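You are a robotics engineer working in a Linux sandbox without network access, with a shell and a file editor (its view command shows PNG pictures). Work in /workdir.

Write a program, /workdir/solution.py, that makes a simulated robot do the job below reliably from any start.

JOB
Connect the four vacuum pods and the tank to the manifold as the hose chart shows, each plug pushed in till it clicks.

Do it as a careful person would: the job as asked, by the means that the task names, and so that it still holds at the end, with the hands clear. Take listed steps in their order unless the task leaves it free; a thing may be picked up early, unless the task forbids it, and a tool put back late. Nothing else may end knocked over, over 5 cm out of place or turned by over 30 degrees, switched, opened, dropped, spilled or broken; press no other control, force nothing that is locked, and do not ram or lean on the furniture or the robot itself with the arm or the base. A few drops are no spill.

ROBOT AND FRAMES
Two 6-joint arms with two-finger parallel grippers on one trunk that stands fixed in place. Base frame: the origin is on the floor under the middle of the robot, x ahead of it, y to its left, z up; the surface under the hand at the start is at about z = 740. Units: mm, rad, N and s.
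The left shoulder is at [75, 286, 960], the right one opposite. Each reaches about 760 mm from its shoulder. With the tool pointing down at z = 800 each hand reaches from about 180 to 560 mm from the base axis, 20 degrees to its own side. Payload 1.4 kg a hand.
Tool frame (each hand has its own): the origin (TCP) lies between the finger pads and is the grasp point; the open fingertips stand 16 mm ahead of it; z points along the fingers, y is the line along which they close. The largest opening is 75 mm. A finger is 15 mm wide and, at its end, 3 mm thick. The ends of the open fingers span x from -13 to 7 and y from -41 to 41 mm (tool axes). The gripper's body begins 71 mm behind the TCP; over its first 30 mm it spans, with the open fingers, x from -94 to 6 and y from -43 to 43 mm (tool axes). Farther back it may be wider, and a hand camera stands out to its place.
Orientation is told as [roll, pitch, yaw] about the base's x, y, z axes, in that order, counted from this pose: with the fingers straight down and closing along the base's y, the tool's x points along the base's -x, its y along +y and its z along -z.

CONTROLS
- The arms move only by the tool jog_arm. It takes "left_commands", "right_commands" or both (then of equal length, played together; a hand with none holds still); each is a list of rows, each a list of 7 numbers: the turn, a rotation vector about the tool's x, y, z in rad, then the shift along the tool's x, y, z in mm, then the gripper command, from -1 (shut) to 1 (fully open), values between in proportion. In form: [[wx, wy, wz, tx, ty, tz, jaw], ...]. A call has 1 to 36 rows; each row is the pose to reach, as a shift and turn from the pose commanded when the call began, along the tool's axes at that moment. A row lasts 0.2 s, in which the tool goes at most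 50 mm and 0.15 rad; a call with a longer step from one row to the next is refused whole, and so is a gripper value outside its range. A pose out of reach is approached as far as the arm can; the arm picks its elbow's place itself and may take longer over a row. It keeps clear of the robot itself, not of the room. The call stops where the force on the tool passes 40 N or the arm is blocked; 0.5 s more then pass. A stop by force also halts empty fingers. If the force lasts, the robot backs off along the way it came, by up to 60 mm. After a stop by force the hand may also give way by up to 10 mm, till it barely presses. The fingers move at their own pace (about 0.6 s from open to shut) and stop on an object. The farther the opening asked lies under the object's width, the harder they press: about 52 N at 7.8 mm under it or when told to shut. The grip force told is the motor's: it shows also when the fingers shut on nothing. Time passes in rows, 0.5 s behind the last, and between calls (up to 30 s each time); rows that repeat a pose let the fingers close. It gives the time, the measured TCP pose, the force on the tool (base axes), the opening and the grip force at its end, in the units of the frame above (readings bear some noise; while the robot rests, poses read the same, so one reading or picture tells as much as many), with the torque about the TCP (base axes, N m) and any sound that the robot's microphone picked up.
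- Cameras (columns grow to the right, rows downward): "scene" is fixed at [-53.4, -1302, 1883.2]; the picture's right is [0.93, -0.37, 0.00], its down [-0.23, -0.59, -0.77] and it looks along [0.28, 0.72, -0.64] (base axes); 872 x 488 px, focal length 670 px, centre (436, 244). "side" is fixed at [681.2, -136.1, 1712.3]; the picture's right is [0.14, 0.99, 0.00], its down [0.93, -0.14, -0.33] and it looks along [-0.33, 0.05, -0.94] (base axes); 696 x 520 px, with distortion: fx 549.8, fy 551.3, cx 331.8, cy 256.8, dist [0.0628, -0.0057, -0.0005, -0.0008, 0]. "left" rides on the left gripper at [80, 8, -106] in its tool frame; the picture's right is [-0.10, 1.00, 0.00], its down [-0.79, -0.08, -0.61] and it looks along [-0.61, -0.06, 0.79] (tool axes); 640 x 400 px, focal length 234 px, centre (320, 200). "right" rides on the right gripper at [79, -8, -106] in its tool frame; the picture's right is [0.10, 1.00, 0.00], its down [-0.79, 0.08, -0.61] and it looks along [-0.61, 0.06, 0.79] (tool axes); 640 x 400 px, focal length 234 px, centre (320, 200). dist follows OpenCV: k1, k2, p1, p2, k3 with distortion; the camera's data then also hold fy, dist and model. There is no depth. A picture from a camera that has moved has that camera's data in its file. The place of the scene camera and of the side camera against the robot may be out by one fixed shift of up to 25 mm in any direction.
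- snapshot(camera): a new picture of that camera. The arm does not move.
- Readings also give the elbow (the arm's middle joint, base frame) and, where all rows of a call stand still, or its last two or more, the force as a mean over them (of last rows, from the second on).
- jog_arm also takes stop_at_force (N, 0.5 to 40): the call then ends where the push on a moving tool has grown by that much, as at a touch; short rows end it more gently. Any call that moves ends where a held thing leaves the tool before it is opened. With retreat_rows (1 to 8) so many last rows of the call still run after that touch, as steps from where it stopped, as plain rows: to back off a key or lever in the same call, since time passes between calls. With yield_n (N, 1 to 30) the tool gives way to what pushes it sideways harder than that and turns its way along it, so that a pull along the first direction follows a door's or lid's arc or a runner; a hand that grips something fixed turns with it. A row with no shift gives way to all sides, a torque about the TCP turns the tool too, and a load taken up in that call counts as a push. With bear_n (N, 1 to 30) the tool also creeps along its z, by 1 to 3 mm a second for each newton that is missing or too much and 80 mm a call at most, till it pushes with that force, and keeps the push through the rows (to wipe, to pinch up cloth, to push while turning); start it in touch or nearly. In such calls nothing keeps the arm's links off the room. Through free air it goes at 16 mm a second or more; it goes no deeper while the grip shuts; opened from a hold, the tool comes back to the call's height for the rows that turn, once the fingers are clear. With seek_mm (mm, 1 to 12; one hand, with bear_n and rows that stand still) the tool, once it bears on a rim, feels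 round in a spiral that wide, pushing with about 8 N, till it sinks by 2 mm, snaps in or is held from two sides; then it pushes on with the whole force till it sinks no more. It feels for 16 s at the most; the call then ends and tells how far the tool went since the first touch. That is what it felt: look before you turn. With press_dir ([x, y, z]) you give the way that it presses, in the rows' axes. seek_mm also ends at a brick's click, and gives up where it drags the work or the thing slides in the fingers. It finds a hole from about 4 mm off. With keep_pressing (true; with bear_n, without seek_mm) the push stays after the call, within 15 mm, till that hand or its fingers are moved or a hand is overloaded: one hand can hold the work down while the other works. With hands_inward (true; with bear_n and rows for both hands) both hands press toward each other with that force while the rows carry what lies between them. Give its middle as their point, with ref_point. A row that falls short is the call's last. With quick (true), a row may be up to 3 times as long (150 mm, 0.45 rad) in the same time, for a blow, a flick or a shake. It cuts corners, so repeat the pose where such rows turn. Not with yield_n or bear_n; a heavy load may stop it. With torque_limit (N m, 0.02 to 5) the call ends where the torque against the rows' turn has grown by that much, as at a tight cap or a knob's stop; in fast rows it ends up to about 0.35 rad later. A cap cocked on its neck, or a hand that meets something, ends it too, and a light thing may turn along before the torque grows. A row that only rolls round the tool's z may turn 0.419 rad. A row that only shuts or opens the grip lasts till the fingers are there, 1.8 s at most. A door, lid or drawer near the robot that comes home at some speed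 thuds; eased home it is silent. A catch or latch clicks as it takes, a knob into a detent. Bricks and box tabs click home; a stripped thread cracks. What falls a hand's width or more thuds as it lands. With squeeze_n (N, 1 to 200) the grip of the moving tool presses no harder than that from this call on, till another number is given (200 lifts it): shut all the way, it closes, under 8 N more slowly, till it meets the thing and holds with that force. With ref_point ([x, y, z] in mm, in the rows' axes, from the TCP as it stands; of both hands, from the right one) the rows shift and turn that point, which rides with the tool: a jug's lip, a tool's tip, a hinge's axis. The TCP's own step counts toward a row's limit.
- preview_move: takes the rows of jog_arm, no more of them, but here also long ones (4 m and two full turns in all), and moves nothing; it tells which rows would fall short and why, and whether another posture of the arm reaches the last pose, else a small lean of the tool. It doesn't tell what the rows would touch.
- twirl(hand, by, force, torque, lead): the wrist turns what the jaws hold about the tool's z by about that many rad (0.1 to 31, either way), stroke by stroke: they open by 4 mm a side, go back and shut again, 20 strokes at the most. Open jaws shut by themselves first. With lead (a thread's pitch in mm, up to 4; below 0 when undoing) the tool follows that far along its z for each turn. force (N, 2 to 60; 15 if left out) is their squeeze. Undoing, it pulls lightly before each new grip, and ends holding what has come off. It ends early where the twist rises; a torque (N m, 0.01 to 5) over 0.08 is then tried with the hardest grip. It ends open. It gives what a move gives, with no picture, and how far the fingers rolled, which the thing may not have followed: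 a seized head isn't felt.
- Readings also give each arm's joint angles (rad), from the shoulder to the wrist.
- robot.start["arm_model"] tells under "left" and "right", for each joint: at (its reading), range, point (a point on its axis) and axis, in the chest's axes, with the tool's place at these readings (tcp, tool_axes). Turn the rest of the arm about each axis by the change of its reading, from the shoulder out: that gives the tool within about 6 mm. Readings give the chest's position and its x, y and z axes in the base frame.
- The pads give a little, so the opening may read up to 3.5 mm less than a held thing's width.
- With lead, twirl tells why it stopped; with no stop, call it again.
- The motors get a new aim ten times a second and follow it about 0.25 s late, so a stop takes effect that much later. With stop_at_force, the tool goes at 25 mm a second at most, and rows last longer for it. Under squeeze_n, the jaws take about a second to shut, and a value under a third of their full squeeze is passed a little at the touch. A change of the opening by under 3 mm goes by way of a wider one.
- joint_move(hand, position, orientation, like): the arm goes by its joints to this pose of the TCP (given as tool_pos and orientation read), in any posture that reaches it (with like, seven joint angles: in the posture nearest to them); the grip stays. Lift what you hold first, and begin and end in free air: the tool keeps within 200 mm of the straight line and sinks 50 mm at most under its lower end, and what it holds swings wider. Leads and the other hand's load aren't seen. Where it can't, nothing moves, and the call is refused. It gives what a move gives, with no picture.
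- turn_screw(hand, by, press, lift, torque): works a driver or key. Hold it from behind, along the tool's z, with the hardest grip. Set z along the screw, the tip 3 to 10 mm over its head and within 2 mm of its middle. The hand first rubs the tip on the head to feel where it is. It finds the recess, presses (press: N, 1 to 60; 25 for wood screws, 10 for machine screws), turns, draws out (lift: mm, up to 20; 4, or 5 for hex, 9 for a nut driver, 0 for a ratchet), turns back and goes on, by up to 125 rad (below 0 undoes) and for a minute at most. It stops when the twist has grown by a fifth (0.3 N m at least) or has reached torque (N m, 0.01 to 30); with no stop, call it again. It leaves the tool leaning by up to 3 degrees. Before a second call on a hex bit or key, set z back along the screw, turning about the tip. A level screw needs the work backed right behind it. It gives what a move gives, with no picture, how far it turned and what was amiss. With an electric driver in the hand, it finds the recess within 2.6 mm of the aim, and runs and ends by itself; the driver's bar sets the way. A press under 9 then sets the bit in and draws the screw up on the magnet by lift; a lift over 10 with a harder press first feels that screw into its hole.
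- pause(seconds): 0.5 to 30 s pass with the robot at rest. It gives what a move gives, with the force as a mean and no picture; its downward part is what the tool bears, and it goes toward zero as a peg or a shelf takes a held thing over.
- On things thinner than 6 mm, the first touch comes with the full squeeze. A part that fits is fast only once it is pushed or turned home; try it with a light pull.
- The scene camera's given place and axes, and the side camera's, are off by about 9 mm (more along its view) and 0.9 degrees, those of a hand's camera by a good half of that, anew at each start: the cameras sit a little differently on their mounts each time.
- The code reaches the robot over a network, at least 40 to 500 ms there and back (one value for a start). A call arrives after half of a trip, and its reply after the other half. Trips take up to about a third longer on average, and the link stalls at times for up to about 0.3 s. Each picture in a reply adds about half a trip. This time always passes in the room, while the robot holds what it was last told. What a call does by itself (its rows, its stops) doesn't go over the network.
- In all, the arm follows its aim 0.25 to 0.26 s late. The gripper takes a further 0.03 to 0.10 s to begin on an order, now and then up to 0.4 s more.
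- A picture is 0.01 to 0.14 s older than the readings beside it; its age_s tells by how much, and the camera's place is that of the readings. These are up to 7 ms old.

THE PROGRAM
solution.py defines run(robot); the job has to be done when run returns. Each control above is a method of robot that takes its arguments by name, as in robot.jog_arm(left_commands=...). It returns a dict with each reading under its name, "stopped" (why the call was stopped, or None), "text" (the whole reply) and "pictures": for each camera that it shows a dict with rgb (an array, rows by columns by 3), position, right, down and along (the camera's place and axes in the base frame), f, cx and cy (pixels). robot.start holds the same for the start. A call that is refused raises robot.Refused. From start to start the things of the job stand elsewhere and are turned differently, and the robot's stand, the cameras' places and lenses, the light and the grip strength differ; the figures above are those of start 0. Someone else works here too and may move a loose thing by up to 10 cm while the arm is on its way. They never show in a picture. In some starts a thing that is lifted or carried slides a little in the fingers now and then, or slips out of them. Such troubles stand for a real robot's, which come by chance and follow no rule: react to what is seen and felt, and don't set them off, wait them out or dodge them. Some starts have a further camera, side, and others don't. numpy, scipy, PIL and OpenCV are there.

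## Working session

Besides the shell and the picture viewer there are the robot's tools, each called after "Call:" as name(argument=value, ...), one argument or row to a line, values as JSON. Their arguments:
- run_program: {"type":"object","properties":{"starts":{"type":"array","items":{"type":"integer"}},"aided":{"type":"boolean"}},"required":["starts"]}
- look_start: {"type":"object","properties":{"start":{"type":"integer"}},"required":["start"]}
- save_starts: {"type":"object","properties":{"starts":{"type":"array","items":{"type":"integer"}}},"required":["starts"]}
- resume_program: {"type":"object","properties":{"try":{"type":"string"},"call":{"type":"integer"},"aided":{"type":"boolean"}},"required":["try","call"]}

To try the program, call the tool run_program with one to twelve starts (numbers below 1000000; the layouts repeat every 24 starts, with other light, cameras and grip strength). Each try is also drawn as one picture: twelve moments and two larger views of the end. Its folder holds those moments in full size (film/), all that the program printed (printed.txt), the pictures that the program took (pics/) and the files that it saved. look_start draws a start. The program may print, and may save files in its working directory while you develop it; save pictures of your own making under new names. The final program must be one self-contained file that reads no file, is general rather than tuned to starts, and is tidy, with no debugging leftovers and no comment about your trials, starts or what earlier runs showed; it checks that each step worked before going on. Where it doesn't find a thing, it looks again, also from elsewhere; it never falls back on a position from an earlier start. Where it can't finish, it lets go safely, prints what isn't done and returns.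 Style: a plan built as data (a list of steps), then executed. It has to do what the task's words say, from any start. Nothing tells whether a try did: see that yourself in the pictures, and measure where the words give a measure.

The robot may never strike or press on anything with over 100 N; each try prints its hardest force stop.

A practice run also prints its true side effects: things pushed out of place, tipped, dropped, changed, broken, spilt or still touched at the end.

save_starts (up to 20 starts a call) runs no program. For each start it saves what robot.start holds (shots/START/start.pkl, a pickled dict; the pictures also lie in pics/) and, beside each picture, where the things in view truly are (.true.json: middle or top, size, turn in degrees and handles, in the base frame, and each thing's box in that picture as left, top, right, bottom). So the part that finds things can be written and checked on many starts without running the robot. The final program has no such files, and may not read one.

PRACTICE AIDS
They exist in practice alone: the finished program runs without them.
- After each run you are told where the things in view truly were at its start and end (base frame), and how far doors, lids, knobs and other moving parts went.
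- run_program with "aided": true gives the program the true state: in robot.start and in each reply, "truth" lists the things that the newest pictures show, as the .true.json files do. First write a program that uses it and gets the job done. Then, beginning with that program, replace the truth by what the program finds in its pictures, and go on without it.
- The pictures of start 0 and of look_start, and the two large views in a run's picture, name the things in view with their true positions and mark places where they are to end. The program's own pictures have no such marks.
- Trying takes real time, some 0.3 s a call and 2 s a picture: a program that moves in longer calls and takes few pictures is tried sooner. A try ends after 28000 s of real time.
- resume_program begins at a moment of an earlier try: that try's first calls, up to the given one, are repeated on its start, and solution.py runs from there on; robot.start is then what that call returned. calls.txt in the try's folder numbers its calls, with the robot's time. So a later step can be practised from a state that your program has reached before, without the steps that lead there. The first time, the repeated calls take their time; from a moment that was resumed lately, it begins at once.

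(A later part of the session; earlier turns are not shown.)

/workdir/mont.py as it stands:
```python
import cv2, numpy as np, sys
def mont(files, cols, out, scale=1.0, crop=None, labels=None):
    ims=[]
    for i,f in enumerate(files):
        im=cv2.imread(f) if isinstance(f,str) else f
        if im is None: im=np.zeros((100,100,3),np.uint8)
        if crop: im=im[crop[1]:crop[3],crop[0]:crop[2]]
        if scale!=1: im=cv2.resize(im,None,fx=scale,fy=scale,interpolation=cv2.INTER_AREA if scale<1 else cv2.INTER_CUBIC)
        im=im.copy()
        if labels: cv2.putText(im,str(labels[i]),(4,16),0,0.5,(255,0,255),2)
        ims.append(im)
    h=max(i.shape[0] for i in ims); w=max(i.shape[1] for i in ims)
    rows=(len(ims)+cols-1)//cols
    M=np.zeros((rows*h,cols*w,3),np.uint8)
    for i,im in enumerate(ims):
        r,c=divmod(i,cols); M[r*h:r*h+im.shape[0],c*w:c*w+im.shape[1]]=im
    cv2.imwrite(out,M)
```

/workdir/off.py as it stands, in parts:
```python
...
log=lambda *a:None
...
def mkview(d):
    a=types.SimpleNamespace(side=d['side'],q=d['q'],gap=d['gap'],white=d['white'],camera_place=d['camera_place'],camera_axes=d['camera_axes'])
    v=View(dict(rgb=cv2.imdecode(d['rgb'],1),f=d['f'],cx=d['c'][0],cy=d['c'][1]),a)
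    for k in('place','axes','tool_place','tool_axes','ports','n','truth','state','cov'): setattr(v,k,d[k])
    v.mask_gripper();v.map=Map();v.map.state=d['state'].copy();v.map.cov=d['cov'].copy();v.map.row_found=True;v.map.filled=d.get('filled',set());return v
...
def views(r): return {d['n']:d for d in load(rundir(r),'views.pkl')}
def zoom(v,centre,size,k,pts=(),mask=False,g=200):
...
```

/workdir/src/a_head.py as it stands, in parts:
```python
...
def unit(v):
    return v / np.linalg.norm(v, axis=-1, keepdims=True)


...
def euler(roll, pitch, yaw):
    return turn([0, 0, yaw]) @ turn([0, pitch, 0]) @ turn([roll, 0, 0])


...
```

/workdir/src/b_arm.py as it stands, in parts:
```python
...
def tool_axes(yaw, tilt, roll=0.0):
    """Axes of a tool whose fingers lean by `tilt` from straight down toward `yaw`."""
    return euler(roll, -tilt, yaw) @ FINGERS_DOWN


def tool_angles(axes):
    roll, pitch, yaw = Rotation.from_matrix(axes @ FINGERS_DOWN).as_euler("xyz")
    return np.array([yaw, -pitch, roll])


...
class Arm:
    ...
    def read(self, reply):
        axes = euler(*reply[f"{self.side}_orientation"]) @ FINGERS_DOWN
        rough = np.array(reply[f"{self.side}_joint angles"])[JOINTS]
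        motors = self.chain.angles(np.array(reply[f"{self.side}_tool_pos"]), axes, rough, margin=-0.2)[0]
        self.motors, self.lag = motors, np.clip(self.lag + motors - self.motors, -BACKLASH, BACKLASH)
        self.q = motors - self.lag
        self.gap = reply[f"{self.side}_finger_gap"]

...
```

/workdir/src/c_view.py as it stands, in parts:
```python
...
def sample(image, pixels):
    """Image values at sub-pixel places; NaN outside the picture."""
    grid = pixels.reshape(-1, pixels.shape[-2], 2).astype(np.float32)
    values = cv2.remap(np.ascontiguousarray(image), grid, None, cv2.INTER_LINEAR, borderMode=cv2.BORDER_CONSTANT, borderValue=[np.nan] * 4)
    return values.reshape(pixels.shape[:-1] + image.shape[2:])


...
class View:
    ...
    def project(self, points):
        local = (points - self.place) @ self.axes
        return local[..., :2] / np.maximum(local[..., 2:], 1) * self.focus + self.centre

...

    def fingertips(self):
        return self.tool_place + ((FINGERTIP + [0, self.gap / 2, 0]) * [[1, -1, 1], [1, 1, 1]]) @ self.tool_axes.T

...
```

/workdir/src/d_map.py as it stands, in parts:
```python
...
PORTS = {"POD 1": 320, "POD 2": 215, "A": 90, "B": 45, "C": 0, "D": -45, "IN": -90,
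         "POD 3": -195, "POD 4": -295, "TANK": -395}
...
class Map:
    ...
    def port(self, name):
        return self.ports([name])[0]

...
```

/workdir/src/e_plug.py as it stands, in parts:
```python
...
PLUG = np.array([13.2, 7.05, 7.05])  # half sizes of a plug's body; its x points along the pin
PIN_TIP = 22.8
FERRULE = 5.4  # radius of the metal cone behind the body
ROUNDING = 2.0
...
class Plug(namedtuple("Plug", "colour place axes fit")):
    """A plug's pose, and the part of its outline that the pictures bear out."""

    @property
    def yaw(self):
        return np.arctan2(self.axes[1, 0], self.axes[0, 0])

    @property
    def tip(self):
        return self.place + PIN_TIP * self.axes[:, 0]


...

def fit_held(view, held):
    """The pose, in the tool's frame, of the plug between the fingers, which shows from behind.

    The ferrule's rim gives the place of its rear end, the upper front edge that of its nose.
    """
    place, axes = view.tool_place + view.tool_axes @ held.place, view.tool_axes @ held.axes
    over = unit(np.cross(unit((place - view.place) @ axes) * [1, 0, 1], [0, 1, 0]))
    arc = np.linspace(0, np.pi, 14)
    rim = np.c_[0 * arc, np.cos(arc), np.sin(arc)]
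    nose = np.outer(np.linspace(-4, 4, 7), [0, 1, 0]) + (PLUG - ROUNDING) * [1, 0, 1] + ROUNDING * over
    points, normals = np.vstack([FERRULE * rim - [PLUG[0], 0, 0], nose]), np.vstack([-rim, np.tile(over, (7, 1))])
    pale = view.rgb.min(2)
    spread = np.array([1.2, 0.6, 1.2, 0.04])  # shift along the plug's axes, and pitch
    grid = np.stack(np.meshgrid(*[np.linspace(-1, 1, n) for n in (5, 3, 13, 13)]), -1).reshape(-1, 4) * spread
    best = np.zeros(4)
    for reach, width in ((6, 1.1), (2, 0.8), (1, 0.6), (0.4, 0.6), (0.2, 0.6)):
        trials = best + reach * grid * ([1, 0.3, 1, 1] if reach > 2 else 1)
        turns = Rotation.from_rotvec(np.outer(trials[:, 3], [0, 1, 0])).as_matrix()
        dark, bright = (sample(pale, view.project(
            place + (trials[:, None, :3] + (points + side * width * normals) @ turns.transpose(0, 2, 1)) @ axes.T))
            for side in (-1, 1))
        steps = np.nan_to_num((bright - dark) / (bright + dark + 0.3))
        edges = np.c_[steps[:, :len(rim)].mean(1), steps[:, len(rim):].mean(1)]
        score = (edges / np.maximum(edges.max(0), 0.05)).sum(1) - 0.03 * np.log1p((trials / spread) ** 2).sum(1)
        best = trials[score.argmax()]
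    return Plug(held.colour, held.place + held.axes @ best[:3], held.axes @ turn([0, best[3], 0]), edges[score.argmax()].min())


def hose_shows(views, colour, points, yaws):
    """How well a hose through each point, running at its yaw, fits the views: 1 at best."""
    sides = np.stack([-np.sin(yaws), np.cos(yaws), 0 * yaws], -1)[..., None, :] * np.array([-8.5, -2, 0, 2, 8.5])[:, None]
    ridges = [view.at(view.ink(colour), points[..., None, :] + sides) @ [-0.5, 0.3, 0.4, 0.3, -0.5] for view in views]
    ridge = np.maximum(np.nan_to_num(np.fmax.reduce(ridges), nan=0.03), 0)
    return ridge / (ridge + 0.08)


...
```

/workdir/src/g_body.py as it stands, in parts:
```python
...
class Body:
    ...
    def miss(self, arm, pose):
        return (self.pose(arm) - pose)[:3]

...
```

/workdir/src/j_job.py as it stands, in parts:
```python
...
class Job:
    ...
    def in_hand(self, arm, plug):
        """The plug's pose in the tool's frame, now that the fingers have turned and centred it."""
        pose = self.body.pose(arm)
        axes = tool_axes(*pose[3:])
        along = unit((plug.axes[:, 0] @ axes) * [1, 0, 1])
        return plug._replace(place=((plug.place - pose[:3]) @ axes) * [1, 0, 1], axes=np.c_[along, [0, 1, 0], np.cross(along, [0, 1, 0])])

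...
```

```bash
cd /workdir && cat > hs.py <<'E'
"""collect held samples (aside + slit views with prior and truth) from aided runs"""
from off import *
import re,pickle
def samples(pattern):
    out=[]
    for d in sorted(glob.glob(f'/workdir/runs/{pattern}*')):
        V=views(d);prior=None
        for l in open(d+'/log.txt'):
            w=l.split()
            if len(w)<3: continue
            if w[2]=='MOVE': port=' '.join(l.split('MOVE ')[1].split(' right')[0].split(' left')[0].split()[1:])
            if w[2]=='aside':
                m=re.search(r'\] (\w+) \[([^\]]*)\] yaw \S+ pitch (\S+)',l);p=np.radians(float(m[3]))
                along=np.array([-np.cos(p),0,np.sin(p)])
                prior=Plug(m[1],np.array(m[2].split(),float),np.c_[along,[0,1,0],np.cross(along,[0,1,0])],1);k=0
            if w[2] in('aside','slit'):
                n=int(w[0]);out.append(dict(run=d[-10:],n=n,kind=w[2],k=k,prior=prior,port=port,d=V[n]));k+=1
    return out
def truth_of(s,v):
    """true plug centre in the tool frame (by way of the map's port) and the true pitch in the tool frame"""
    T=[t for t in v.truth if 'plug' in t['name'] and s['prior'].colour in t['name']]
    if not T: return None
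    t=min(T,key=lambda t:np.linalg.norm(t['centre']-v.tool_place))
    if np.linalg.norm(t['centre']-v.tool_place)>50: return None
    x,y=v.map.state[36:38];row=(min((420,470,520),key=lambda k:abs(k-x)),min((-75,-25,25,75),key=lambda k:abs(k-y+x*v.map.yaw)))
    rel=np.array(t['centre'])-[row[0],row[1]+PORTS[s['port']],771.5]
    tp=v.map.port(s['port'])+euler(0,0,v.map.yaw)@rel-[.8,0,0]
    tilt=np.degrees(tool_angles(v.tool_axes)[1])
    return (tp-v.tool_place)@v.tool_axes, tilt-(t['tilt']-90), t
def box(v,p):
    place,axes=v.tool_place+v.tool_axes@p.place,v.tool_axes@p.axes
    c=np.array([(x,y,z) for x in(-1,1) for y in(-1,1) for z in(-1,1)])*PLUG
    E=[np.linspace(a,b,8) for i,a in enumerate(c) for b in c[:i] if (a!=b).sum()==1 and (a[2]+b[2]>0 or a[0]+b[0]<0)]
    return v.project(place+np.vstack(E)@axes.T)
if __name__=='__main__':
    S=samples('022');print(len(S))
    for s in S:
        v=mkview(s['d']);t=truth_of(s,v);p=s['prior']
        if s['k']<2 and t: print(s['run'][-1],s['n'],s['kind'],p.colour,s['port'],'prior',p.place,'%.1f'%np.degrees(np.arcsin(p.axes[2,0])),'true-prior(plug axes)',((t[0]-p.place)@p.axes).round(1),'%.1f'%t[1],t[2]['yaw'])
E
python hs.py
```

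```text
91
0 24 aside green POD 4 prior [-1.10 -0.00 13.50] 36.2 true-prior(plug axes) [-2.10 -0.00  0.90] 33.8 -174.0
0 27 slit green POD 4 prior [-1.10 -0.00 13.50] 36.2 true-prior(plug axes) [-2.40  0.50  0.50] 34.3 176.0
0 52 aside red A prior [-1.60 -0.00 14.70] 34.8 true-prior(plug axes) [-3.50  0.10  1.90] 37.6 -146.0
0 55 slit red A prior [-1.60 -0.00 14.70] 34.8 true-prior(plug axes) [-2.90 -0.10  2.10] 37.2 -168.0
0 75 aside red POD 3 prior [-2.90  0.00 14.00] 36.5 true-prior(plug axes) [-0.60 -0.20 -0.10] 35.2 -166.0
0 78 slit red POD 3 prior [-2.90  0.00 14.00] 36.5 true-prior(plug axes) [-0.70 -0.50  0.60] 35.7 171.0
0 98 aside yellow B prior [-2.70 -0.00 14.20] 35.4 true-prior(plug axes) [-0.20 -0.30  0.50] 33.9 154.0
0 101 slit yellow B prior [-2.70 -0.00 14.20] 35.4 true-prior(plug axes) [-0.60 -0.20  0.10] 34.4 174.0
0 143 aside green POD 4 prior [-2.40  0.00 14.40] 36.5 true-prior(plug axes) [-1.70  0.10  1.40] 33.9 -158.0
0 146 slit green POD 4 prior [-2.40  0.00 14.40] 36.5 true-prior(plug axes) [-3.10  0.40  1.10] 34.7 -161.0
1 24 aside green POD 4 prior [-0.20  0.00 15.90] 37.1 true-prior(plug axes) [-6.50  0.50  2.20] 34.3 180.0
1 27 slit green POD 4 prior [-0.20  0.00 15.90] 37.1 true-prior(plug axes) [-6.20  0.60  3.50] 34.9 173.0
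1 56 aside green C prior [ 0.60 -0.00 18.30] 36.2 true-prior(plug axes) [-5.40 -0.10  0.20] 34.8 -36.0
1 59 slit green C prior [ 0.60 -0.00 18.30] 36.2 true-prior(plug axes) [-5.00 -0.20  0.50] 34.9 -14.0
1 104 aside black TANK prior [ 3.00  0.00 16.20] 41.0 true-prior(plug axes) [-1.10  0.50  2.60] 45.9 89.0
1 107 slit black TANK prior [ 3.00  0.00 16.20] 41.0 true-prior(plug axes) [-0.60  1.40  1.80] 46.2 90.0
1 126 aside black IN prior [ 1.30  0.00 15.80] 32.1 true-prior(plug axes) [0.70 0.30 0.90] 27.7 90.0
1 129 slit black IN prior [ 1.30  0.00 15.80] 32.1 true-prior(plug axes) [ 1.50 -0.10  0.30] 27.3 90.0
1 168 aside blue POD 2 prior [-0.20 -0.00 13.50] 33.9 true-prior(plug axes) [-1.30 -0.30  2.20] 33.3 -7.0
1 171 slit blue POD 2 prior [-0.20 -0.00 13.50] 33.9 true-prior(plug axes) [-0.90  0.50  1.30] 33.0 12.0
2 24 aside blue POD 2 prior [-2.50  0.00 14.40] 36.4 true-prior(plug axes) [0.20 0.30 0.30] 33.8 -27.0
2 27 slit blue POD 2 prior [-2.50  0.00 14.40] 36.4 true-prior(plug axes) [-0.60  0.10  0.40] 33.5 -10.0
2 67 aside blue D prior [-2.50  0.00 13.70] 35.7 true-prior(plug axes) [ 2.50  0.60 -1.90] 34.4 -178.0
2 70 slit blue D prior [-2.50  0.00 13.70] 35.7 true-prior(plug axes) [ 2.50  0.00 -1.60] 34.2 161.0
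2 89 aside red POD 3 prior [ 1.70 -0.00 17.10] 33.0 true-prior(plug axes) [-11.20   0.90  -0.10] 34.5 -16.0
2 92 slit red POD 3 prior [ 1.70 -0.00 17.10] 33.0 true-prior(plug axes) [-10.90   0.60  -0.20] 34.3 91.0
2 134 aside green POD 4 prior [ 1.70 -0.00 16.70] 37.3 true-prior(plug axes) [-2.90 -0.30  0.80] 33.9 -160.0
2 137 slit green POD 4 prior [ 1.70 -0.00 16.70] 37.3 true-prior(plug axes) [-3.20 -0.40  0.80] 34.4 176.0
2 156 aside green C prior [ 1.90 -0.00 16.80] 35.5 true-prior(plug axes) [-3.50 -0.10  0.60] 35.8 -39.0
2 159 slit green C prior [ 1.90 -0.00 16.80] 35.5 true-prior(plug axes) [-3.30 -0.10  0.60] 35.7 -31.0
3 24 aside red A prior [-3.10 -0.00 14.10] 33.9 true-prior(plug axes) [-0.70 -0.40 -0.80] 33.3 -56.0
3 27 slit red A prior [-3.10 -0.00 14.10] 33.9 true-prior(plug axes) [-0.50 -0.00 -0.20] 34.0 6.0
3 46 aside red POD 3 prior [-2.60  0.00 14.20] 36.5 true-prior(plug axes) [-0.70 -0.20 -0.10] 34.8 173.0
3 49 slit red POD 3 prior [-2.60  0.00 14.20] 36.5 true-prior(plug axes) [-0.60 -0.40  0.00] 34.9 172.0
3 79 aside green POD 4 prior [-1.40  0.00 13.70] 36.4 true-prior(plug axes) [-0.00  0.20  0.70] 34.7 -166.0
3 82 slit green POD 4 prior [-1.40  0.00 13.70] 36.4 true-prior(plug axes) [0.80 0.30 0.40] 35.4 179.0
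3 124 aside blue D prior [-0.90  0.00 13.50] 38.0 true-prior(plug axes) [-3.50 -0.30  0.40] 37.1 -171.0
3 127 slit blue D prior [-0.90  0.00 13.50] 38.0 true-prior(plug axes) [-3.60  0.30 -0.40] 37.0 -157.0
3 157 aside blue POD 2 prior [-2.30 -0.00 14.50] 36.5 true-prior(plug axes) [-3.00 -0.30  2.20] 36.0 18.0
3 160 slit blue POD 2 prior [-2.30 -0.00 14.50] 36.5 true-prior(plug axes) [-3.20  0.70  2.10] 36.7 44.0
4 24 aside red A prior [-2.90 -0.00 14.50] 35.5 true-prior(plug axes) [-3.60 -0.80 -0.20] 32.8 -10.0
4 27 slit red A prior [-2.90 -0.00 14.50] 35.5 true-prior(plug axes) [-3.30 -0.60  0.70] 33.8 1.0
4 46 aside red POD 3 prior [-0.50 -0.00 14.30] 37.9 true-prior(plug axes) [ 1.10 -0.90 -0.40] 37.5 144.0
4 49 slit red POD 3 prior [-0.50 -0.00 14.30] 37.9 true-prior(plug axes) [ 0.90 -0.50  0.00] 38.0 142.0
4 91 aside red POD 3 prior [-1.70 -0.00 14.50] 38.7 true-prior(plug axes) [-1.70 -0.20  1.80] 40.9 3.0
4 94 slit red POD 3 prior [-1.70 -0.00 14.50] 38.7 true-prior(plug axes) [-2.20 -1.00  2.00] 41.2 39.0
4 136 aside red POD 3 prior [-1.30 -0.00 13.70] 37.8 true-prior(plug axes) [-0.80 -0.40  0.60] 40.1 14.0
4 139 slit red POD 3 prior [-1.30 -0.00 13.70] 37.8 true-prior(plug axes) [-0.80 -0.30  1.40] 40.3 35.0
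4 169 aside blue POD 2 prior [-1.80  0.00 14.30] 34.9 true-prior(plug axes) [-4.00 -1.20  1.10] 32.5 0.0
4 172 slit blue POD 2 prior [-1.80  0.00 14.30] 34.9 true-prior(plug axes) [-3.50 -1.20  1.90] 33.0 14.0
5 24 aside blue POD 2 prior [-1.70 -0.00 14.20] 35.9 true-prior(plug axes) [-3.30  0.00  1.40] 32.0 -12.0
5 27 slit blue POD 2 prior [-1.70 -0.00 14.20] 35.9 true-prior(plug axes) [-2.70  0.20  1.60] 31.8 -15.0
5 56 aside blue D prior [-3.00 -0.00 14.40] 37.1 true-prior(plug axes) [-0.40  0.30  0.60] 34.7 175.0
5 59 slit blue D prior [-3.00 -0.00 14.40] 37.1 true-prior(plug axes) [-0.70  0.40  0.50] 34.1 -179.0
5 79 aside red POD 3 prior [-1.80  0.00 14.20] 35.8 true-prior(plug axes) [ 1.30  0.30 -1.50] 34.4 89.0
5 82 slit red POD 3 prior [-1.80  0.00 14.20] 35.8 true-prior(plug axes) [ 1.60 -0.10 -1.40] 35.0 88.0
5 102 aside red A prior [-2.50 -0.00 14.10] 36.3 true-prior(plug axes) [-5.00  0.10  0.70] 33.4 91.0
5 105 slit red A prior [-2.50 -0.00 14.10] 36.3 true-prior(plug axes) [-4.30  0.60  0.70] 34.0 91.0
5 124 aside black TANK prior [ 0.20  0.00 13.10] 42.1 true-prior(plug axes) [4.40 0.70 0.20] 41.7 -111.0
5 127 slit black TANK prior [ 0.20  0.00 13.10] 42.1 true-prior(plug axes) [4.90 0.80 0.10] 41.6 -157.0
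5 149 aside green POD 4 prior [-2.20  0.00 13.50] 35.5 true-prior(plug axes) [-3.00  0.20 -0.10] 36.0 123.0
5 152 slit green POD 4 prior [-2.20  0.00 13.50] 35.5 true-prior(plug axes) [-1.90  0.30  1.00] 35.5 118.0
5 195 aside black IN prior [ 1.00  0.00 14.80] 38.5 true-prior(plug axes) [ 0.10 -0.40  0.50] 36.2 -40.0
5 198 slit black IN prior [ 1.00  0.00 14.80] 38.5 true-prior(plug axes) [0.60 0.20 0.30] 36.5 -19.0
```

```bash
cd /workdir && cat > hv.py <<'E'
from hs import *
S=[s for s in samples(sys.argv[1]) if s['k']<2][int(sys.argv[2]):int(sys.argv[3])]
ims=[];lab=[]
for s in S:
    v=mkview(s['d']);t=truth_of(s,v);c=v.project(v.tool_place+v.tool_axes@[0,0,12])
    im=zoom(v,c+[0,-4],(38,54),5,[])
    ims.append(im);lab.append(f"{s['run'][-1]}:{s['n']}")
mont(ims,8,'v/a.png',labels=lab)
E
python hv.py 022 0 32
```

```text
(no output)
```

View /workdir/v/a.png

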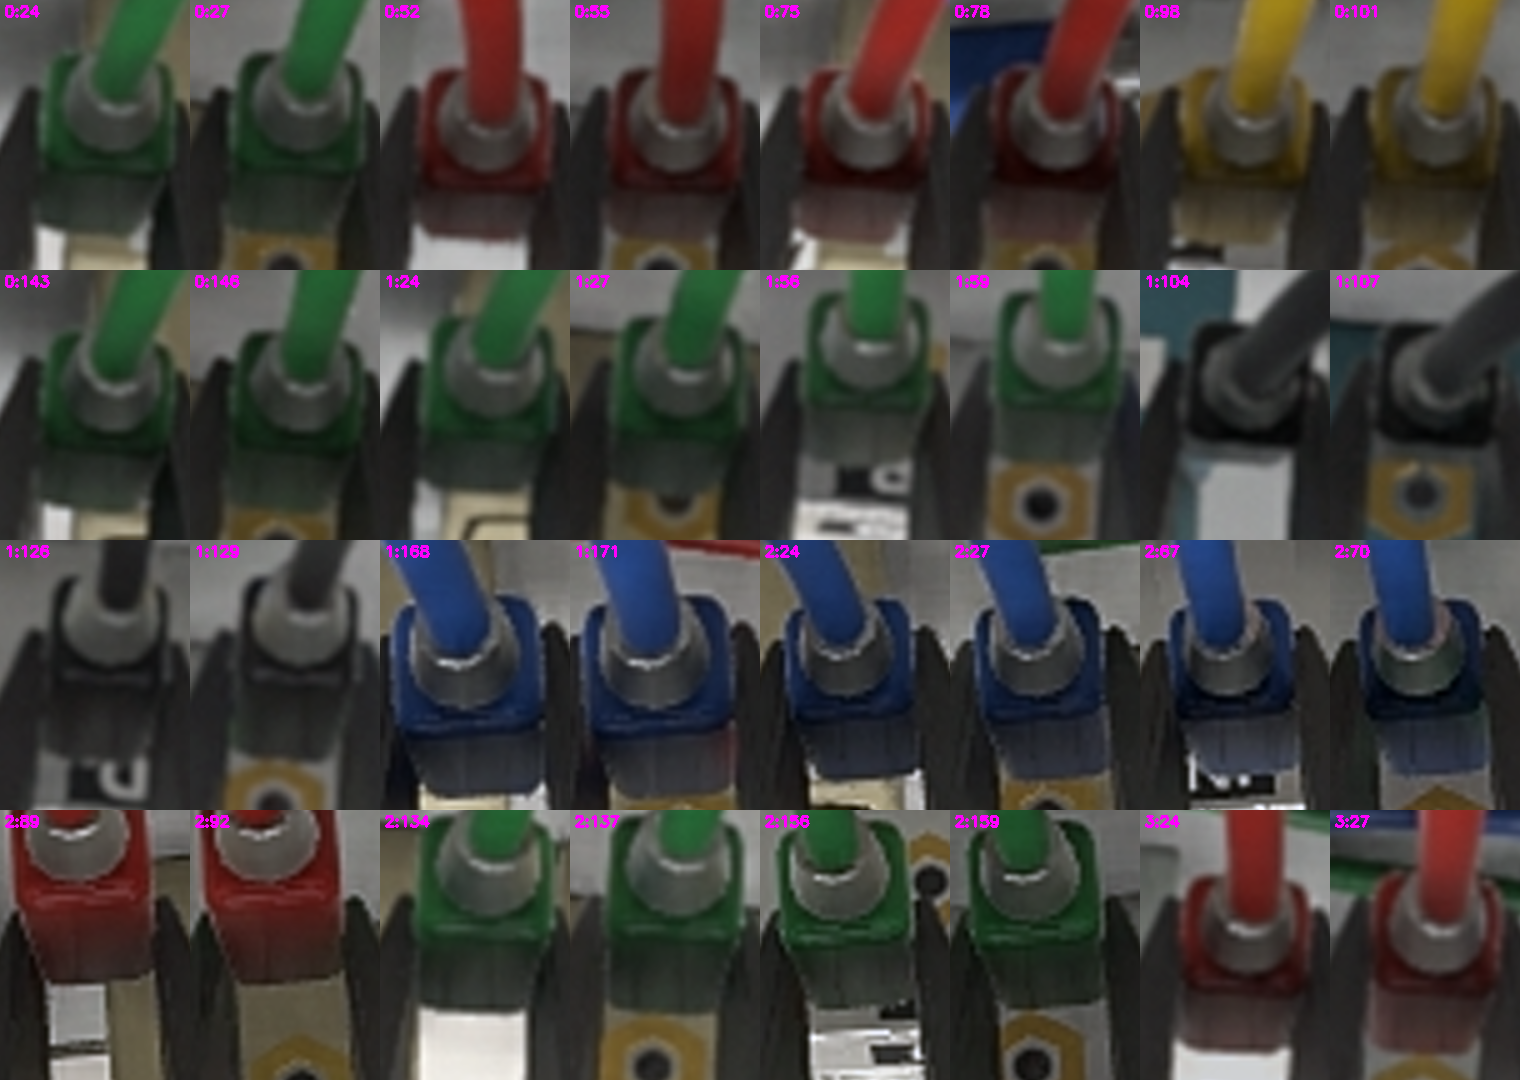

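```bash
cd /workdir && python - <<'E'
import re
s=open('src/e_plug.py').read()
a=s.index('def fit_held');b=s.index('def hose_shows')
new='''def fit_rear(views, held):
    """Shifts a held plug, which shows from behind, so that its ferrule's rim fits the views."""
    arc = np.linspace(0, np.pi, 14)
    rim = np.c_[0 * arc, np.cos(arc), np.sin(arc)]
    spread = np.array([3.0, 0.5, 1.3])
    grid = np.stack(np.meshgrid(*[np.linspace(-1, 1, n) for n in (13, 5, 13)]), -1).reshape(-1, 3) * spread
    best = np.zeros(3)
    for reach, width in ((4.5, 0.9), (1.5, 0.7), (0.6, 0.6), (0.2, 0.6)):
        trials = best + reach * grid
        inner, outer = (np.mean([view.in_hand(view.rgb.min(2), held.at(trials[:, None] + radius * rim - [PLUG[0], 0, 0]))
                                 for view in views], axis=0) for radius in (FERRULE - width, FERRULE + width))
        steps = np.nan_to_num((inner - outer) / (inner + outer + 0.3)).mean(1)
        score = steps / max(steps.max(), 0.03) - 0.03 * np.log1p((trials / spread) ** 2).sum(1)
        best = trials[score.argmax()]
    return held._replace(place=held.at(best), fit=steps[score.argmax()])


def fit_nose(views, held):
    """Pitches a held plug about its rear end, till its nose is at the first edge beyond its top face."""
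    rear = held.at([-PLUG[0], 0, 0])
    eye = (views[-1].place - views[-1].tool_place) @ views[-1].tool_axes
    over = unit(np.cross(unit((held.place - eye) @ held.axes) * [1, 0, 1], [0, 1, 0]))
    nose = np.outer(np.linspace(-4, 4, 7), [0, 1, 0]) + (PLUG - ROUNDING) * [1, 0, 1] + ROUNDING * over + [PLUG[0], 0, 0]
    pitches = np.radians(np.arange(-25, 25, 0.25))
    turns = held.axes @ Rotation.from_rotvec(np.outer(-pitches, [0, 1, 0])).as_matrix()
    lines = rear + nose @ turns.transpose(0, 2, 1)
    over = held.axes @ over
    before, beyond = (np.array([view.in_hand(view.rgb, lines + side * 0.7 * over) for view in views]) for side in (-1, 1))
    steps = np.linalg.norm(beyond - before, axis=-1) / (np.linalg.norm(beyond + before, axis=-1) + 0.5)
    steps = np.nan_to_num(np.median(steps, axis=2)).mean(0)
    steps[(unit(lines[:, 3] - eye) - unit(held.at(PLUG * [-1, 0, 1]) - eye)) @ over < 0.011] = 0
    earlier = np.r_[np.zeros(16), np.maximum.accumulate(steps)[:-16]]
    best = np.argmax(steps - 2 * earlier - 0.01 * np.log1p((pitches / 0.05) ** 2))
    return Plug(held.colour, rear + PLUG[0] * turns[best, :, 0], turns[best], min(held.fit, steps[best]))


def fit_held(views, held):
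    """The pose, in the tool's frame, of the plug between the fingers."""
    return fit_nose(views, fit_rear(views, held))


'''
s=s[:a]+new+s[b:]
s=s.replace('''    @property
    def tip(self):
        return self.place + PIN_TIP * self.axes[:, 0]
''','''    @property
    def tip(self):
        return self.at([PIN_TIP, 0, 0])

    def at(self, offsets):
        return self.place + offsets @ self.axes.T
''')
open('src/e_plug.py','w').write(s)
s=open('src/c_view.py').read()
s=s.replace('''    def fingertips(self):''','''    def in_hand(self, image, points):
        """Image values at points given in the tool's frame."""
        return sample(image, self.project(self.tool_place + points @ self.tool_axes.T))

    def fingertips(self):''')
open('src/c_view.py','w').write(s)
E
cat > t13.py <<'E'
from hs import *
R=[];ims=[];lab=[]
for pat in sys.argv[1:]:
  S=samples(pat)
  for i,s in enumerate(S):
    if s['kind']!='slit': continue
    vs=[mkview(x['d']) for x in (S[i-1:i+1] if s['k']==1 else [s])];v=vs[-1];t=truth_of(s,v)
    if not t: continue
    t0=time.time();p=fit_held(vs,s['prior']);dt=time.time()-t0
    th=np.radians(t[1]);al=np.array([-np.cos(th),0,np.sin(th)]);tip=t[0]+PIN_TIP*al
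    eye=(v.place-v.tool_place)@v.tool_axes;ray=unit(tip-eye);e=(p.tip-tip)@p.axes
    r=ray@p.axes;miss=e-r*e[0]/r[0];pit=np.degrees(np.arcsin(p.axes[2,0]))-t[1]
    R.append([s['k'],e[0],e[2],miss[1],miss[2],pit])
    if abs(miss[2])>1.3 or abs(pit)>3 or abs(e[0])>4: print(s['run'],s['n'],s['k'],p.colour,s['port'],'tip err',e.round(1),'ray miss',miss[1:].round(1),'pitch err %.1f fit %.2f %.2fs'%(pit,p.fit,dt));ims.append(zoom(v,v.project(v.tool_place+v.tool_axes@p.place),(44,60),5,[(box(v,p),(0,255,255))]));lab.append(f"{s['run'][-1]}:{s['n']}")
R=np.array(R)
for m in (R[:,0]==1,R[:,0]>1): print(m.sum(),'along up raymiss(y z) pitch: mean',R[m,1:].mean(0),'sd',R[m,1:].std(0))
if ims: mont(ims[:21],7,'v/a.png',labels=lab)
E
python t13.py 022
```

```text
022_start0 27 1 green POD 4 tip err [  0.60  -0.20 -11.10] ray miss [ -0.30 -11.10] pitch err 17.2 fit 0.07 0.32s
022_start0 37 2 green POD 4 tip err [  0.60  -0.00 -11.00] ray miss [ -0.10 -11.00] pitch err 17.2 fit 0.06 0.19s
022_start0 78 1 red POD 3 tip err [ 0.30  0.60 -9.90] ray miss [ 0.60 -9.90] pitch err 14.8 fit 0.07 0.28s
022_start0 101 1 yellow B tip err [  1.40   0.40 -10.10] ray miss [  0.40 -10.00] pitch err 16.2 fit 0.06 0.31s
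022_start0 111 2 yellow B tip err [  0.80   0.60 -10.80] ray miss [  0.60 -10.80] pitch err 16.7 fit 0.07 0.14s
022_start0 121 3 yellow B tip err [  0.40  -0.40 -10.80] ray miss [ -0.40 -10.80] pitch err 16.1 fit 0.07 0.18s
022_start0 146 1 green POD 4 tip err [  1.60   0.00 -10.40] ray miss [ -0.10 -10.40] pitch err 16.1 fit 0.08 0.36s
022_start1 59 1 green C tip err [ 1.00  0.20 -9.80] ray miss [ 0.20 -9.80] pitch err 16.0 fit 0.07 0.29s
022_start1 69 2 green C tip err [  1.30   0.10 -10.10] ray miss [  0.00 -10.10] pitch err 15.7 fit 0.07 0.15s
022_start1 79 3 green C tip err [  0.60   0.30 -10.50] ray miss [  0.20 -10.40] pitch err 16.4 fit 0.06 0.17s
022_start1 129 1 black IN tip err [-4.50  0.10  1.00] ray miss [ 0.30 -0.90] pitch err 1.3 fit 0.18 0.33s
022_start1 139 2 black IN tip err [-4.00 -0.50  0.40] ray miss [-0.30 -1.20] pitch err 1.1 fit 0.17 0.17s
022_start1 171 1 blue POD 2 tip err [ 2.00 -0.90 -9.60] ray miss [-0.90 -9.50] pitch err 15.9 fit 0.11 0.38s
022_start1 181 2 blue POD 2 tip err [  0.40   0.00 -12.10] ray miss [  0.10 -12.10] pitch err 18.8 fit 0.07 0.19s
022_start2 37 2 blue POD 2 tip err [ -0.20   0.00 -11.20] ray miss [  0.00 -11.20] pitch err 16.7 fit 0.10 0.18s
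022_start2 47 3 blue POD 2 tip err [  0.10  -0.30 -11.60] ray miss [ -0.30 -11.60] pitch err 17.0 fit 0.09 0.18s
022_start2 70 1 blue D tip err [ -0.10   0.10 -11.10] ray miss [  0.10 -11.10] pitch err 17.0 fit 0.10 0.37s
022_start2 137 1 green POD 4 tip err [-4.40  0.40  1.00] ray miss [ 0.60 -0.70] pitch err -0.6 fit 0.21 0.35s
022_start3 49 1 red POD 3 tip err [  0.50   0.50 -10.30] ray miss [  0.50 -10.30] pitch err 15.9 fit 0.08 0.37s
022_start3 59 2 red POD 3 tip err [ 0.70  0.50 -7.30] ray miss [ 0.50 -7.20] pitch err 11.1 fit 0.04 0.20s
022_start3 82 1 green POD 4 tip err [ -1.10  -0.10 -10.20] ray miss [ -0.00 -10.20] pitch err 15.5 fit 0.10 0.37s
022_start3 92 2 green POD 4 tip err [  0.40  -0.70 -11.10] ray miss [ -0.70 -11.10] pitch err 15.9 fit 0.08 0.19s
022_start3 102 3 green POD 4 tip err [-0.10  0.10 -6.60] ray miss [ 0.10 -6.60] pitch err 9.4 fit 0.07 0.19s
022_start3 137 2 blue D tip err [-0.20 -0.20 -9.40] ray miss [-0.20 -9.40] pitch err 14.7 fit 0.07 0.19s
022_start3 160 1 blue POD 2 tip err [  2.30  -0.80 -11.30] ray miss [ -0.80 -11.30] pitch err 15.8 fit 0.09 0.30s
022_start3 170 2 blue POD 2 tip err [  6.20  -0.40 -15.60] ray miss [ -0.20 -15.40] pitch err 16.2 fit 0.16 0.13s
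022_start3 180 3 blue POD 2 tip err [  5.70  -0.80 -15.30] ray miss [ -0.60 -15.20] pitch err 16.3 fit 0.15 0.14s
022_start4 49 1 red POD 3 tip err [ 1.10  0.00 -9.20] ray miss [-0.10 -9.10] pitch err 14.4 fit 0.05 0.28s
022_start4 59 2 red POD 3 tip err [ 0.80 -0.20 -9.00] ray miss [-0.30 -8.90] pitch err 14.4 fit 0.05 0.13s
022_start4 69 3 red POD 3 tip err [ 0.90  0.30 -7.90] ray miss [ 0.20 -7.90] pitch err 12.7 fit 0.04 0.13s
022_start4 94 1 red POD 3 tip err [ 5.00  0.90 -7.10] ray miss [ 0.50 -6.80] pitch err 10.0 fit 0.06 0.26s
022_start4 104 2 red POD 3 tip err [ 5.70  0.80 -6.90] ray miss [ 0.30 -6.60] pitch err 10.7 fit 0.06 0.13s
022_start4 114 3 red POD 3 tip err [ 3.50  0.80 -5.90] ray miss [ 0.50 -5.70] pitch err 8.1 fit 0.06 0.13s
022_start4 139 1 red POD 3 tip err [ 3.00  0.10 -7.50] ray miss [-0.20 -7.40] pitch err 11.0 fit 0.07 0.27s
022_start4 149 2 red POD 3 tip err [ 6.80  0.70 -0.90] ray miss [0.10 0.10] pitch err -0.3 fit 0.06 0.14s
022_start5 82 1 red POD 3 tip err [-1.60  0.10 -9.30] ray miss [ 0.30 -9.40] pitch err 15.3 fit 0.10 0.27s
022_start5 127 1 black TANK tip err [-4.20 -1.00  0.30] ray miss [-0.60 -0.50] pitch err 0.3 fit 0.26 0.27s
022_start5 152 1 green POD 4 tip err [ 2.60  0.00 -9.20] ray miss [-0.20 -9.10] pitch err 14.0 fit 0.10 0.28s
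022_start5 162 2 green POD 4 tip err [ 2.60  0.70 -8.00] ray miss [ 0.50 -7.90] pitch err 11.9 fit 0.11 0.14s
022_start5 198 1 black IN tip err [-0.40 -0.00 -8.70] ray miss [-0.00 -8.70] pitch err 14.0 fit 0.13 0.28s
32 along up raymiss(y z) pitch: mean [-0.10 -4.73 -0.09 -4.92  7.29] sd [2.31 5.03 0.44 4.80 7.79]
27 along up raymiss(y z) pitch: mean [ 1.01 -7.13 -0.04 -7.20 10.20] sd [2.61 5.02 0.35 4.84 7.10]
```

```bash
cd /workdir && cat > t14.py <<'E'
from hs import *
S=samples('022')
for i,s in enumerate(S):
    if s['k']!=1: continue
    vs=[mkview(x['d']) for x in S[i-1:i+1]];v=vs[-1];t=truth_of(s,v)
    p=fit_rear(vs,s['prior'])
    c=p.at(PLUG*[-1,0,1]);eye=(v.place-v.tool_place)@v.tool_axes;over=unit(np.cross(unit(c-eye),[0,1,0]));over*=np.sign(over@p.axes[:,2]);px=np.linalg.norm(c-eye)/v.focus
    L=c+np.arange(-2,19)[:,None,None]*px*over+np.linspace(-3,3,5)[:,None]*[0,1,0]
    a,b=(np.array([w.in_hand(w.rgb,L+k*px*over) for w in vs]) for k in(-1,1))
    st=np.median(np.linalg.norm(b-a,axis=-1)/(np.linalg.norm(a+b,axis=-1)+.5),axis=2).mean(0)
    print(s['run'][-1],'%3d'%s['n'],p.colour[:3],'%.0f'%t[1],' '.join('%2d'%(100*x) for x in st),'| %.2f'%p.fit)
print(' '*12,' '.join('%2d'%k for k in range(-2,19)))
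E
python t14.py
```

```text
0  27 gre 34  3  2  2  3  8  6  2  1  1  2  2  2  2  1  3 11 13  7  2  6  8 | 0.16
0  55 red 37  4  2  2 12 11  5  2  3  3  3  2  5 16 19 13  5  5  4  6  2  0 | 0.21
0  78 red 36 16  5 14 18 13  4  3  4  3  3  3  2  3  6 10  6  4  8 14 10  2 | 0.26
0 101 yel 34  3  3  3  6  8  4  3  3  3  4  4  4  4  3  6  6  4  4  4 11 19 | 0.18
0 146 gre 35  5  2  2  7 10  5  2  2  3  3  3  3  2  3  8 16 13  8  2  5  8 | 0.18
1  27 gre 35  3  1  1  4  7  4  2  2  1  2  2  1  2  8 17 16  6  6 13  6 10 | 0.19
1  59 gre 35  5  1  2  3  7  5  2  1  2  2  2  2  2  4  8  9  6  4  3  6 11 | 0.21
1 107 bla 46  7 14 32 25 11 11 17 11  3  5  6  3  1  0  3  2  2  3  2  2  1 | 0.20
1 129 bla 27  9 10  2  8  4  2  3  2  3  2  2  2  1  1  1  0  1  7 14 10  7 | 0.24
1 171 blu 33  5  7  7 10  8  8  2  2  3  2  2  2  2  2  1  9 26 19  6  4 17 | 0.22
2  27 blu 33 10  4  2  9  3  8  3  1  2  2  2  2  3  2  1  7 24 22  6  3  4 | 0.25
2  70 blu 34 14 11  3  9 16  6  2  4  4  3  3  3  2  2  6 13 13 17  4 25 23 | 0.29
2  92 red 34  9  8  2  9  7  3  3  3  2  2  2  2  2  2  1  1  1  1  9 32 19 | 0.32
2 137 gre 34  5  4  1 12  5  3  2  1  1  1  1  2  2  2  2  1  1  7 26 29 10 | 0.21
2 159 gre 36  6  7  5 12 10  2  3  2  2  2  2  2  1  2  2  1 11 25  8  8  4 | 0.25
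3  27 red 34  9  5  3  6 10  5  2  2  2  2  2  2  1  1 12 27 18  3  3  3  3 | 0.24
3  49 red 35  8  3  7 17 13  5  2  3  3  3  3  3  1  4 14 15  9  9 11  9  4 | 0.27
3  82 gre 35  6  2  5 13 14  6  2  2  2  3  3  2  2  4 10 14 11  7  6  2 10 | 0.21
3 127 blu 37  4  2  3  9 13  4  1  2  2  2  3  1  2 14 22 15  3  6  5  5  2 | 0.22
3 160 blu 37  6  4  2  4  9  6  2  2  3  3  3  4  3  3  9 14 10  6  8  7  6 | 0.17
4  27 red 34  6  4  2  6  9  5  2  2  3  3  3  3  2  1  4 16 20 11  7  3  3 | 0.19
4  49 red 38 10  5 17 18 10  3  3  3  3  3  2  2  4  7  5  3  2  5  9 10 10 | 0.23
4  94 red 41 12 12 24 23 11  4  4  4  3  2  5  6  4  5  9  6  7  9 10 13 11 | 0.26
4 139 red 40 12  9 22 23 13  4  3  4  3  3  3  5  5  4  6 11 12  3 11 12 15 | 0.26
4 172 blu 33  4  4  1  4  2  3  2  2  2  2  2  2  2  1  1 11 24 22  9  4  2 | 0.16
5  27 blu 32  4  5  2  8  5  4  3  2  1  2  2  2  3  2  1  1  9 26 23  8  3 | 0.18
5  59 blu 34 10  7 12 23 18  4  4  5  4  3  3  2  4 11 16 22 11 12 14  3  0 | 0.37
5  82 red 35 12  8  4 14 18  6  1  3  3  3  3  2  2  8 13  4  2  3  4  9 20 | 0.32
5 105 red 34  9  5  5  4  5  5  3  2  2  3  2  2  2  1  1 13 31 28  9  4  5 | 0.21
5 127 bla 42 19 10 35 38 10  1  2  2 10 23 11  5  2  0  1  2  2  4  3  3  2 | 0.42
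5 152 gre 36 12  5  7 15 22  5  1  3  4  3  3  2  9 15 10  2  2  4  5 16 15 | 0.29
5 198 bla 37 12  4  6 27 27  3  3  5  3  3  2  2  8 20 20 18 23 20 15 11 15 | 0.36
             -2 -1  0  1  2  3  4  5  6  7  8  9 10 11 12 13 14 15 16 17 18
```

```bash
cd /workdir && sed -i 's/@ over < 0.011\] = 0/@ over < 0.0165] = 0/' src/e_plug.py && python t13.py 022
```

```text
022_start0 101 1 yellow B tip err [ 0.50  0.40 -6.60] ray miss [ 0.40 -6.50] pitch err 10.5 fit 0.04 0.34s
022_start0 111 2 yellow B tip err [-0.10  0.60 -7.20] ray miss [ 0.60 -7.20] pitch err 10.9 fit 0.04 0.15s
022_start0 121 3 yellow B tip err [-0.50 -0.40 -7.20] ray miss [-0.30 -7.30] pitch err 10.3 fit 0.04 0.16s
022_start1 129 1 black IN tip err [-4.50  0.10  1.00] ray miss [ 0.30 -0.90] pitch err 1.3 fit 0.18 0.36s
022_start1 139 2 black IN tip err [-4.00 -0.50  0.40] ray miss [-0.30 -1.20] pitch err 1.1 fit 0.17 0.19s
022_start2 137 1 green POD 4 tip err [-4.40  0.40  1.00] ray miss [ 0.60 -0.70] pitch err -0.6 fit 0.21 0.27s
022_start3 59 2 red POD 3 tip err [ 0.30  0.50 -4.60] ray miss [ 0.50 -4.60] pitch err 6.9 fit 0.04 0.14s
022_start3 92 2 green POD 4 tip err [-1.30 -0.70 -1.10] ray miss [-0.60 -1.50] pitch err 0.4 fit 0.12 0.14s
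022_start3 102 3 green POD 4 tip err [-0.40  0.10 -4.30] ray miss [ 0.10 -4.30] pitch err 5.7 fit 0.03 0.14s
022_start3 170 2 blue POD 2 tip err [  6.10  -0.40 -15.40] ray miss [ -0.20 -15.30] pitch err 16.0 fit 0.15 0.13s
022_start3 180 3 blue POD 2 tip err [  5.70  -0.80 -15.20] ray miss [ -0.60 -15.00] pitch err 16.0 fit 0.14 0.13s
022_start4 49 1 red POD 3 tip err [ 0.40  0.00 -5.70] ray miss [-0.00 -5.60] pitch err 8.6 fit 0.04 0.27s
022_start4 59 2 red POD 3 tip err [ 0.10 -0.20 -5.40] ray miss [-0.20 -5.40] pitch err 8.7 fit 0.04 0.14s
022_start4 69 3 red POD 3 tip err [ 0.30  0.30 -4.70] ray miss [ 0.20 -4.70] pitch err 7.5 fit 0.04 0.14s
022_start4 94 1 red POD 3 tip err [ 4.70  0.90 -5.50] ray miss [ 0.50 -5.00] pitch err 7.0 fit 0.05 0.27s
022_start4 104 2 red POD 3 tip err [5.20 0.80 3.90] ray miss [0.40 6.10] pitch err -9.3 fit 0.16 0.14s
022_start4 114 3 red POD 3 tip err [3.10 0.80 3.40] ray miss [0.50 4.50] pitch err -8.1 fit 0.16 0.14s
022_start4 139 1 red POD 3 tip err [ 2.60  0.10 -5.10] ray miss [-0.20 -4.70] pitch err 6.8 fit 0.04 0.27s
022_start4 149 2 red POD 3 tip err [ 6.80  0.70 -0.90] ray miss [0.10 0.10] pitch err -0.3 fit 0.06 0.14s
022_start5 127 1 black TANK tip err [-4.20 -1.00  0.30] ray miss [-0.60 -0.50] pitch err 0.3 fit 0.26 0.29s
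32 along up raymiss(y z) pitch: mean [-0.70 -0.56 -0.07 -0.84  0.67] sd [2.15 2.04 0.46 1.83 2.96]
27 along up raymiss(y z) pitch: mean [ 0.31 -2.16 -0.03 -2.25  2.21] sd [2.75 4.61 0.36 4.65 6.04]
```

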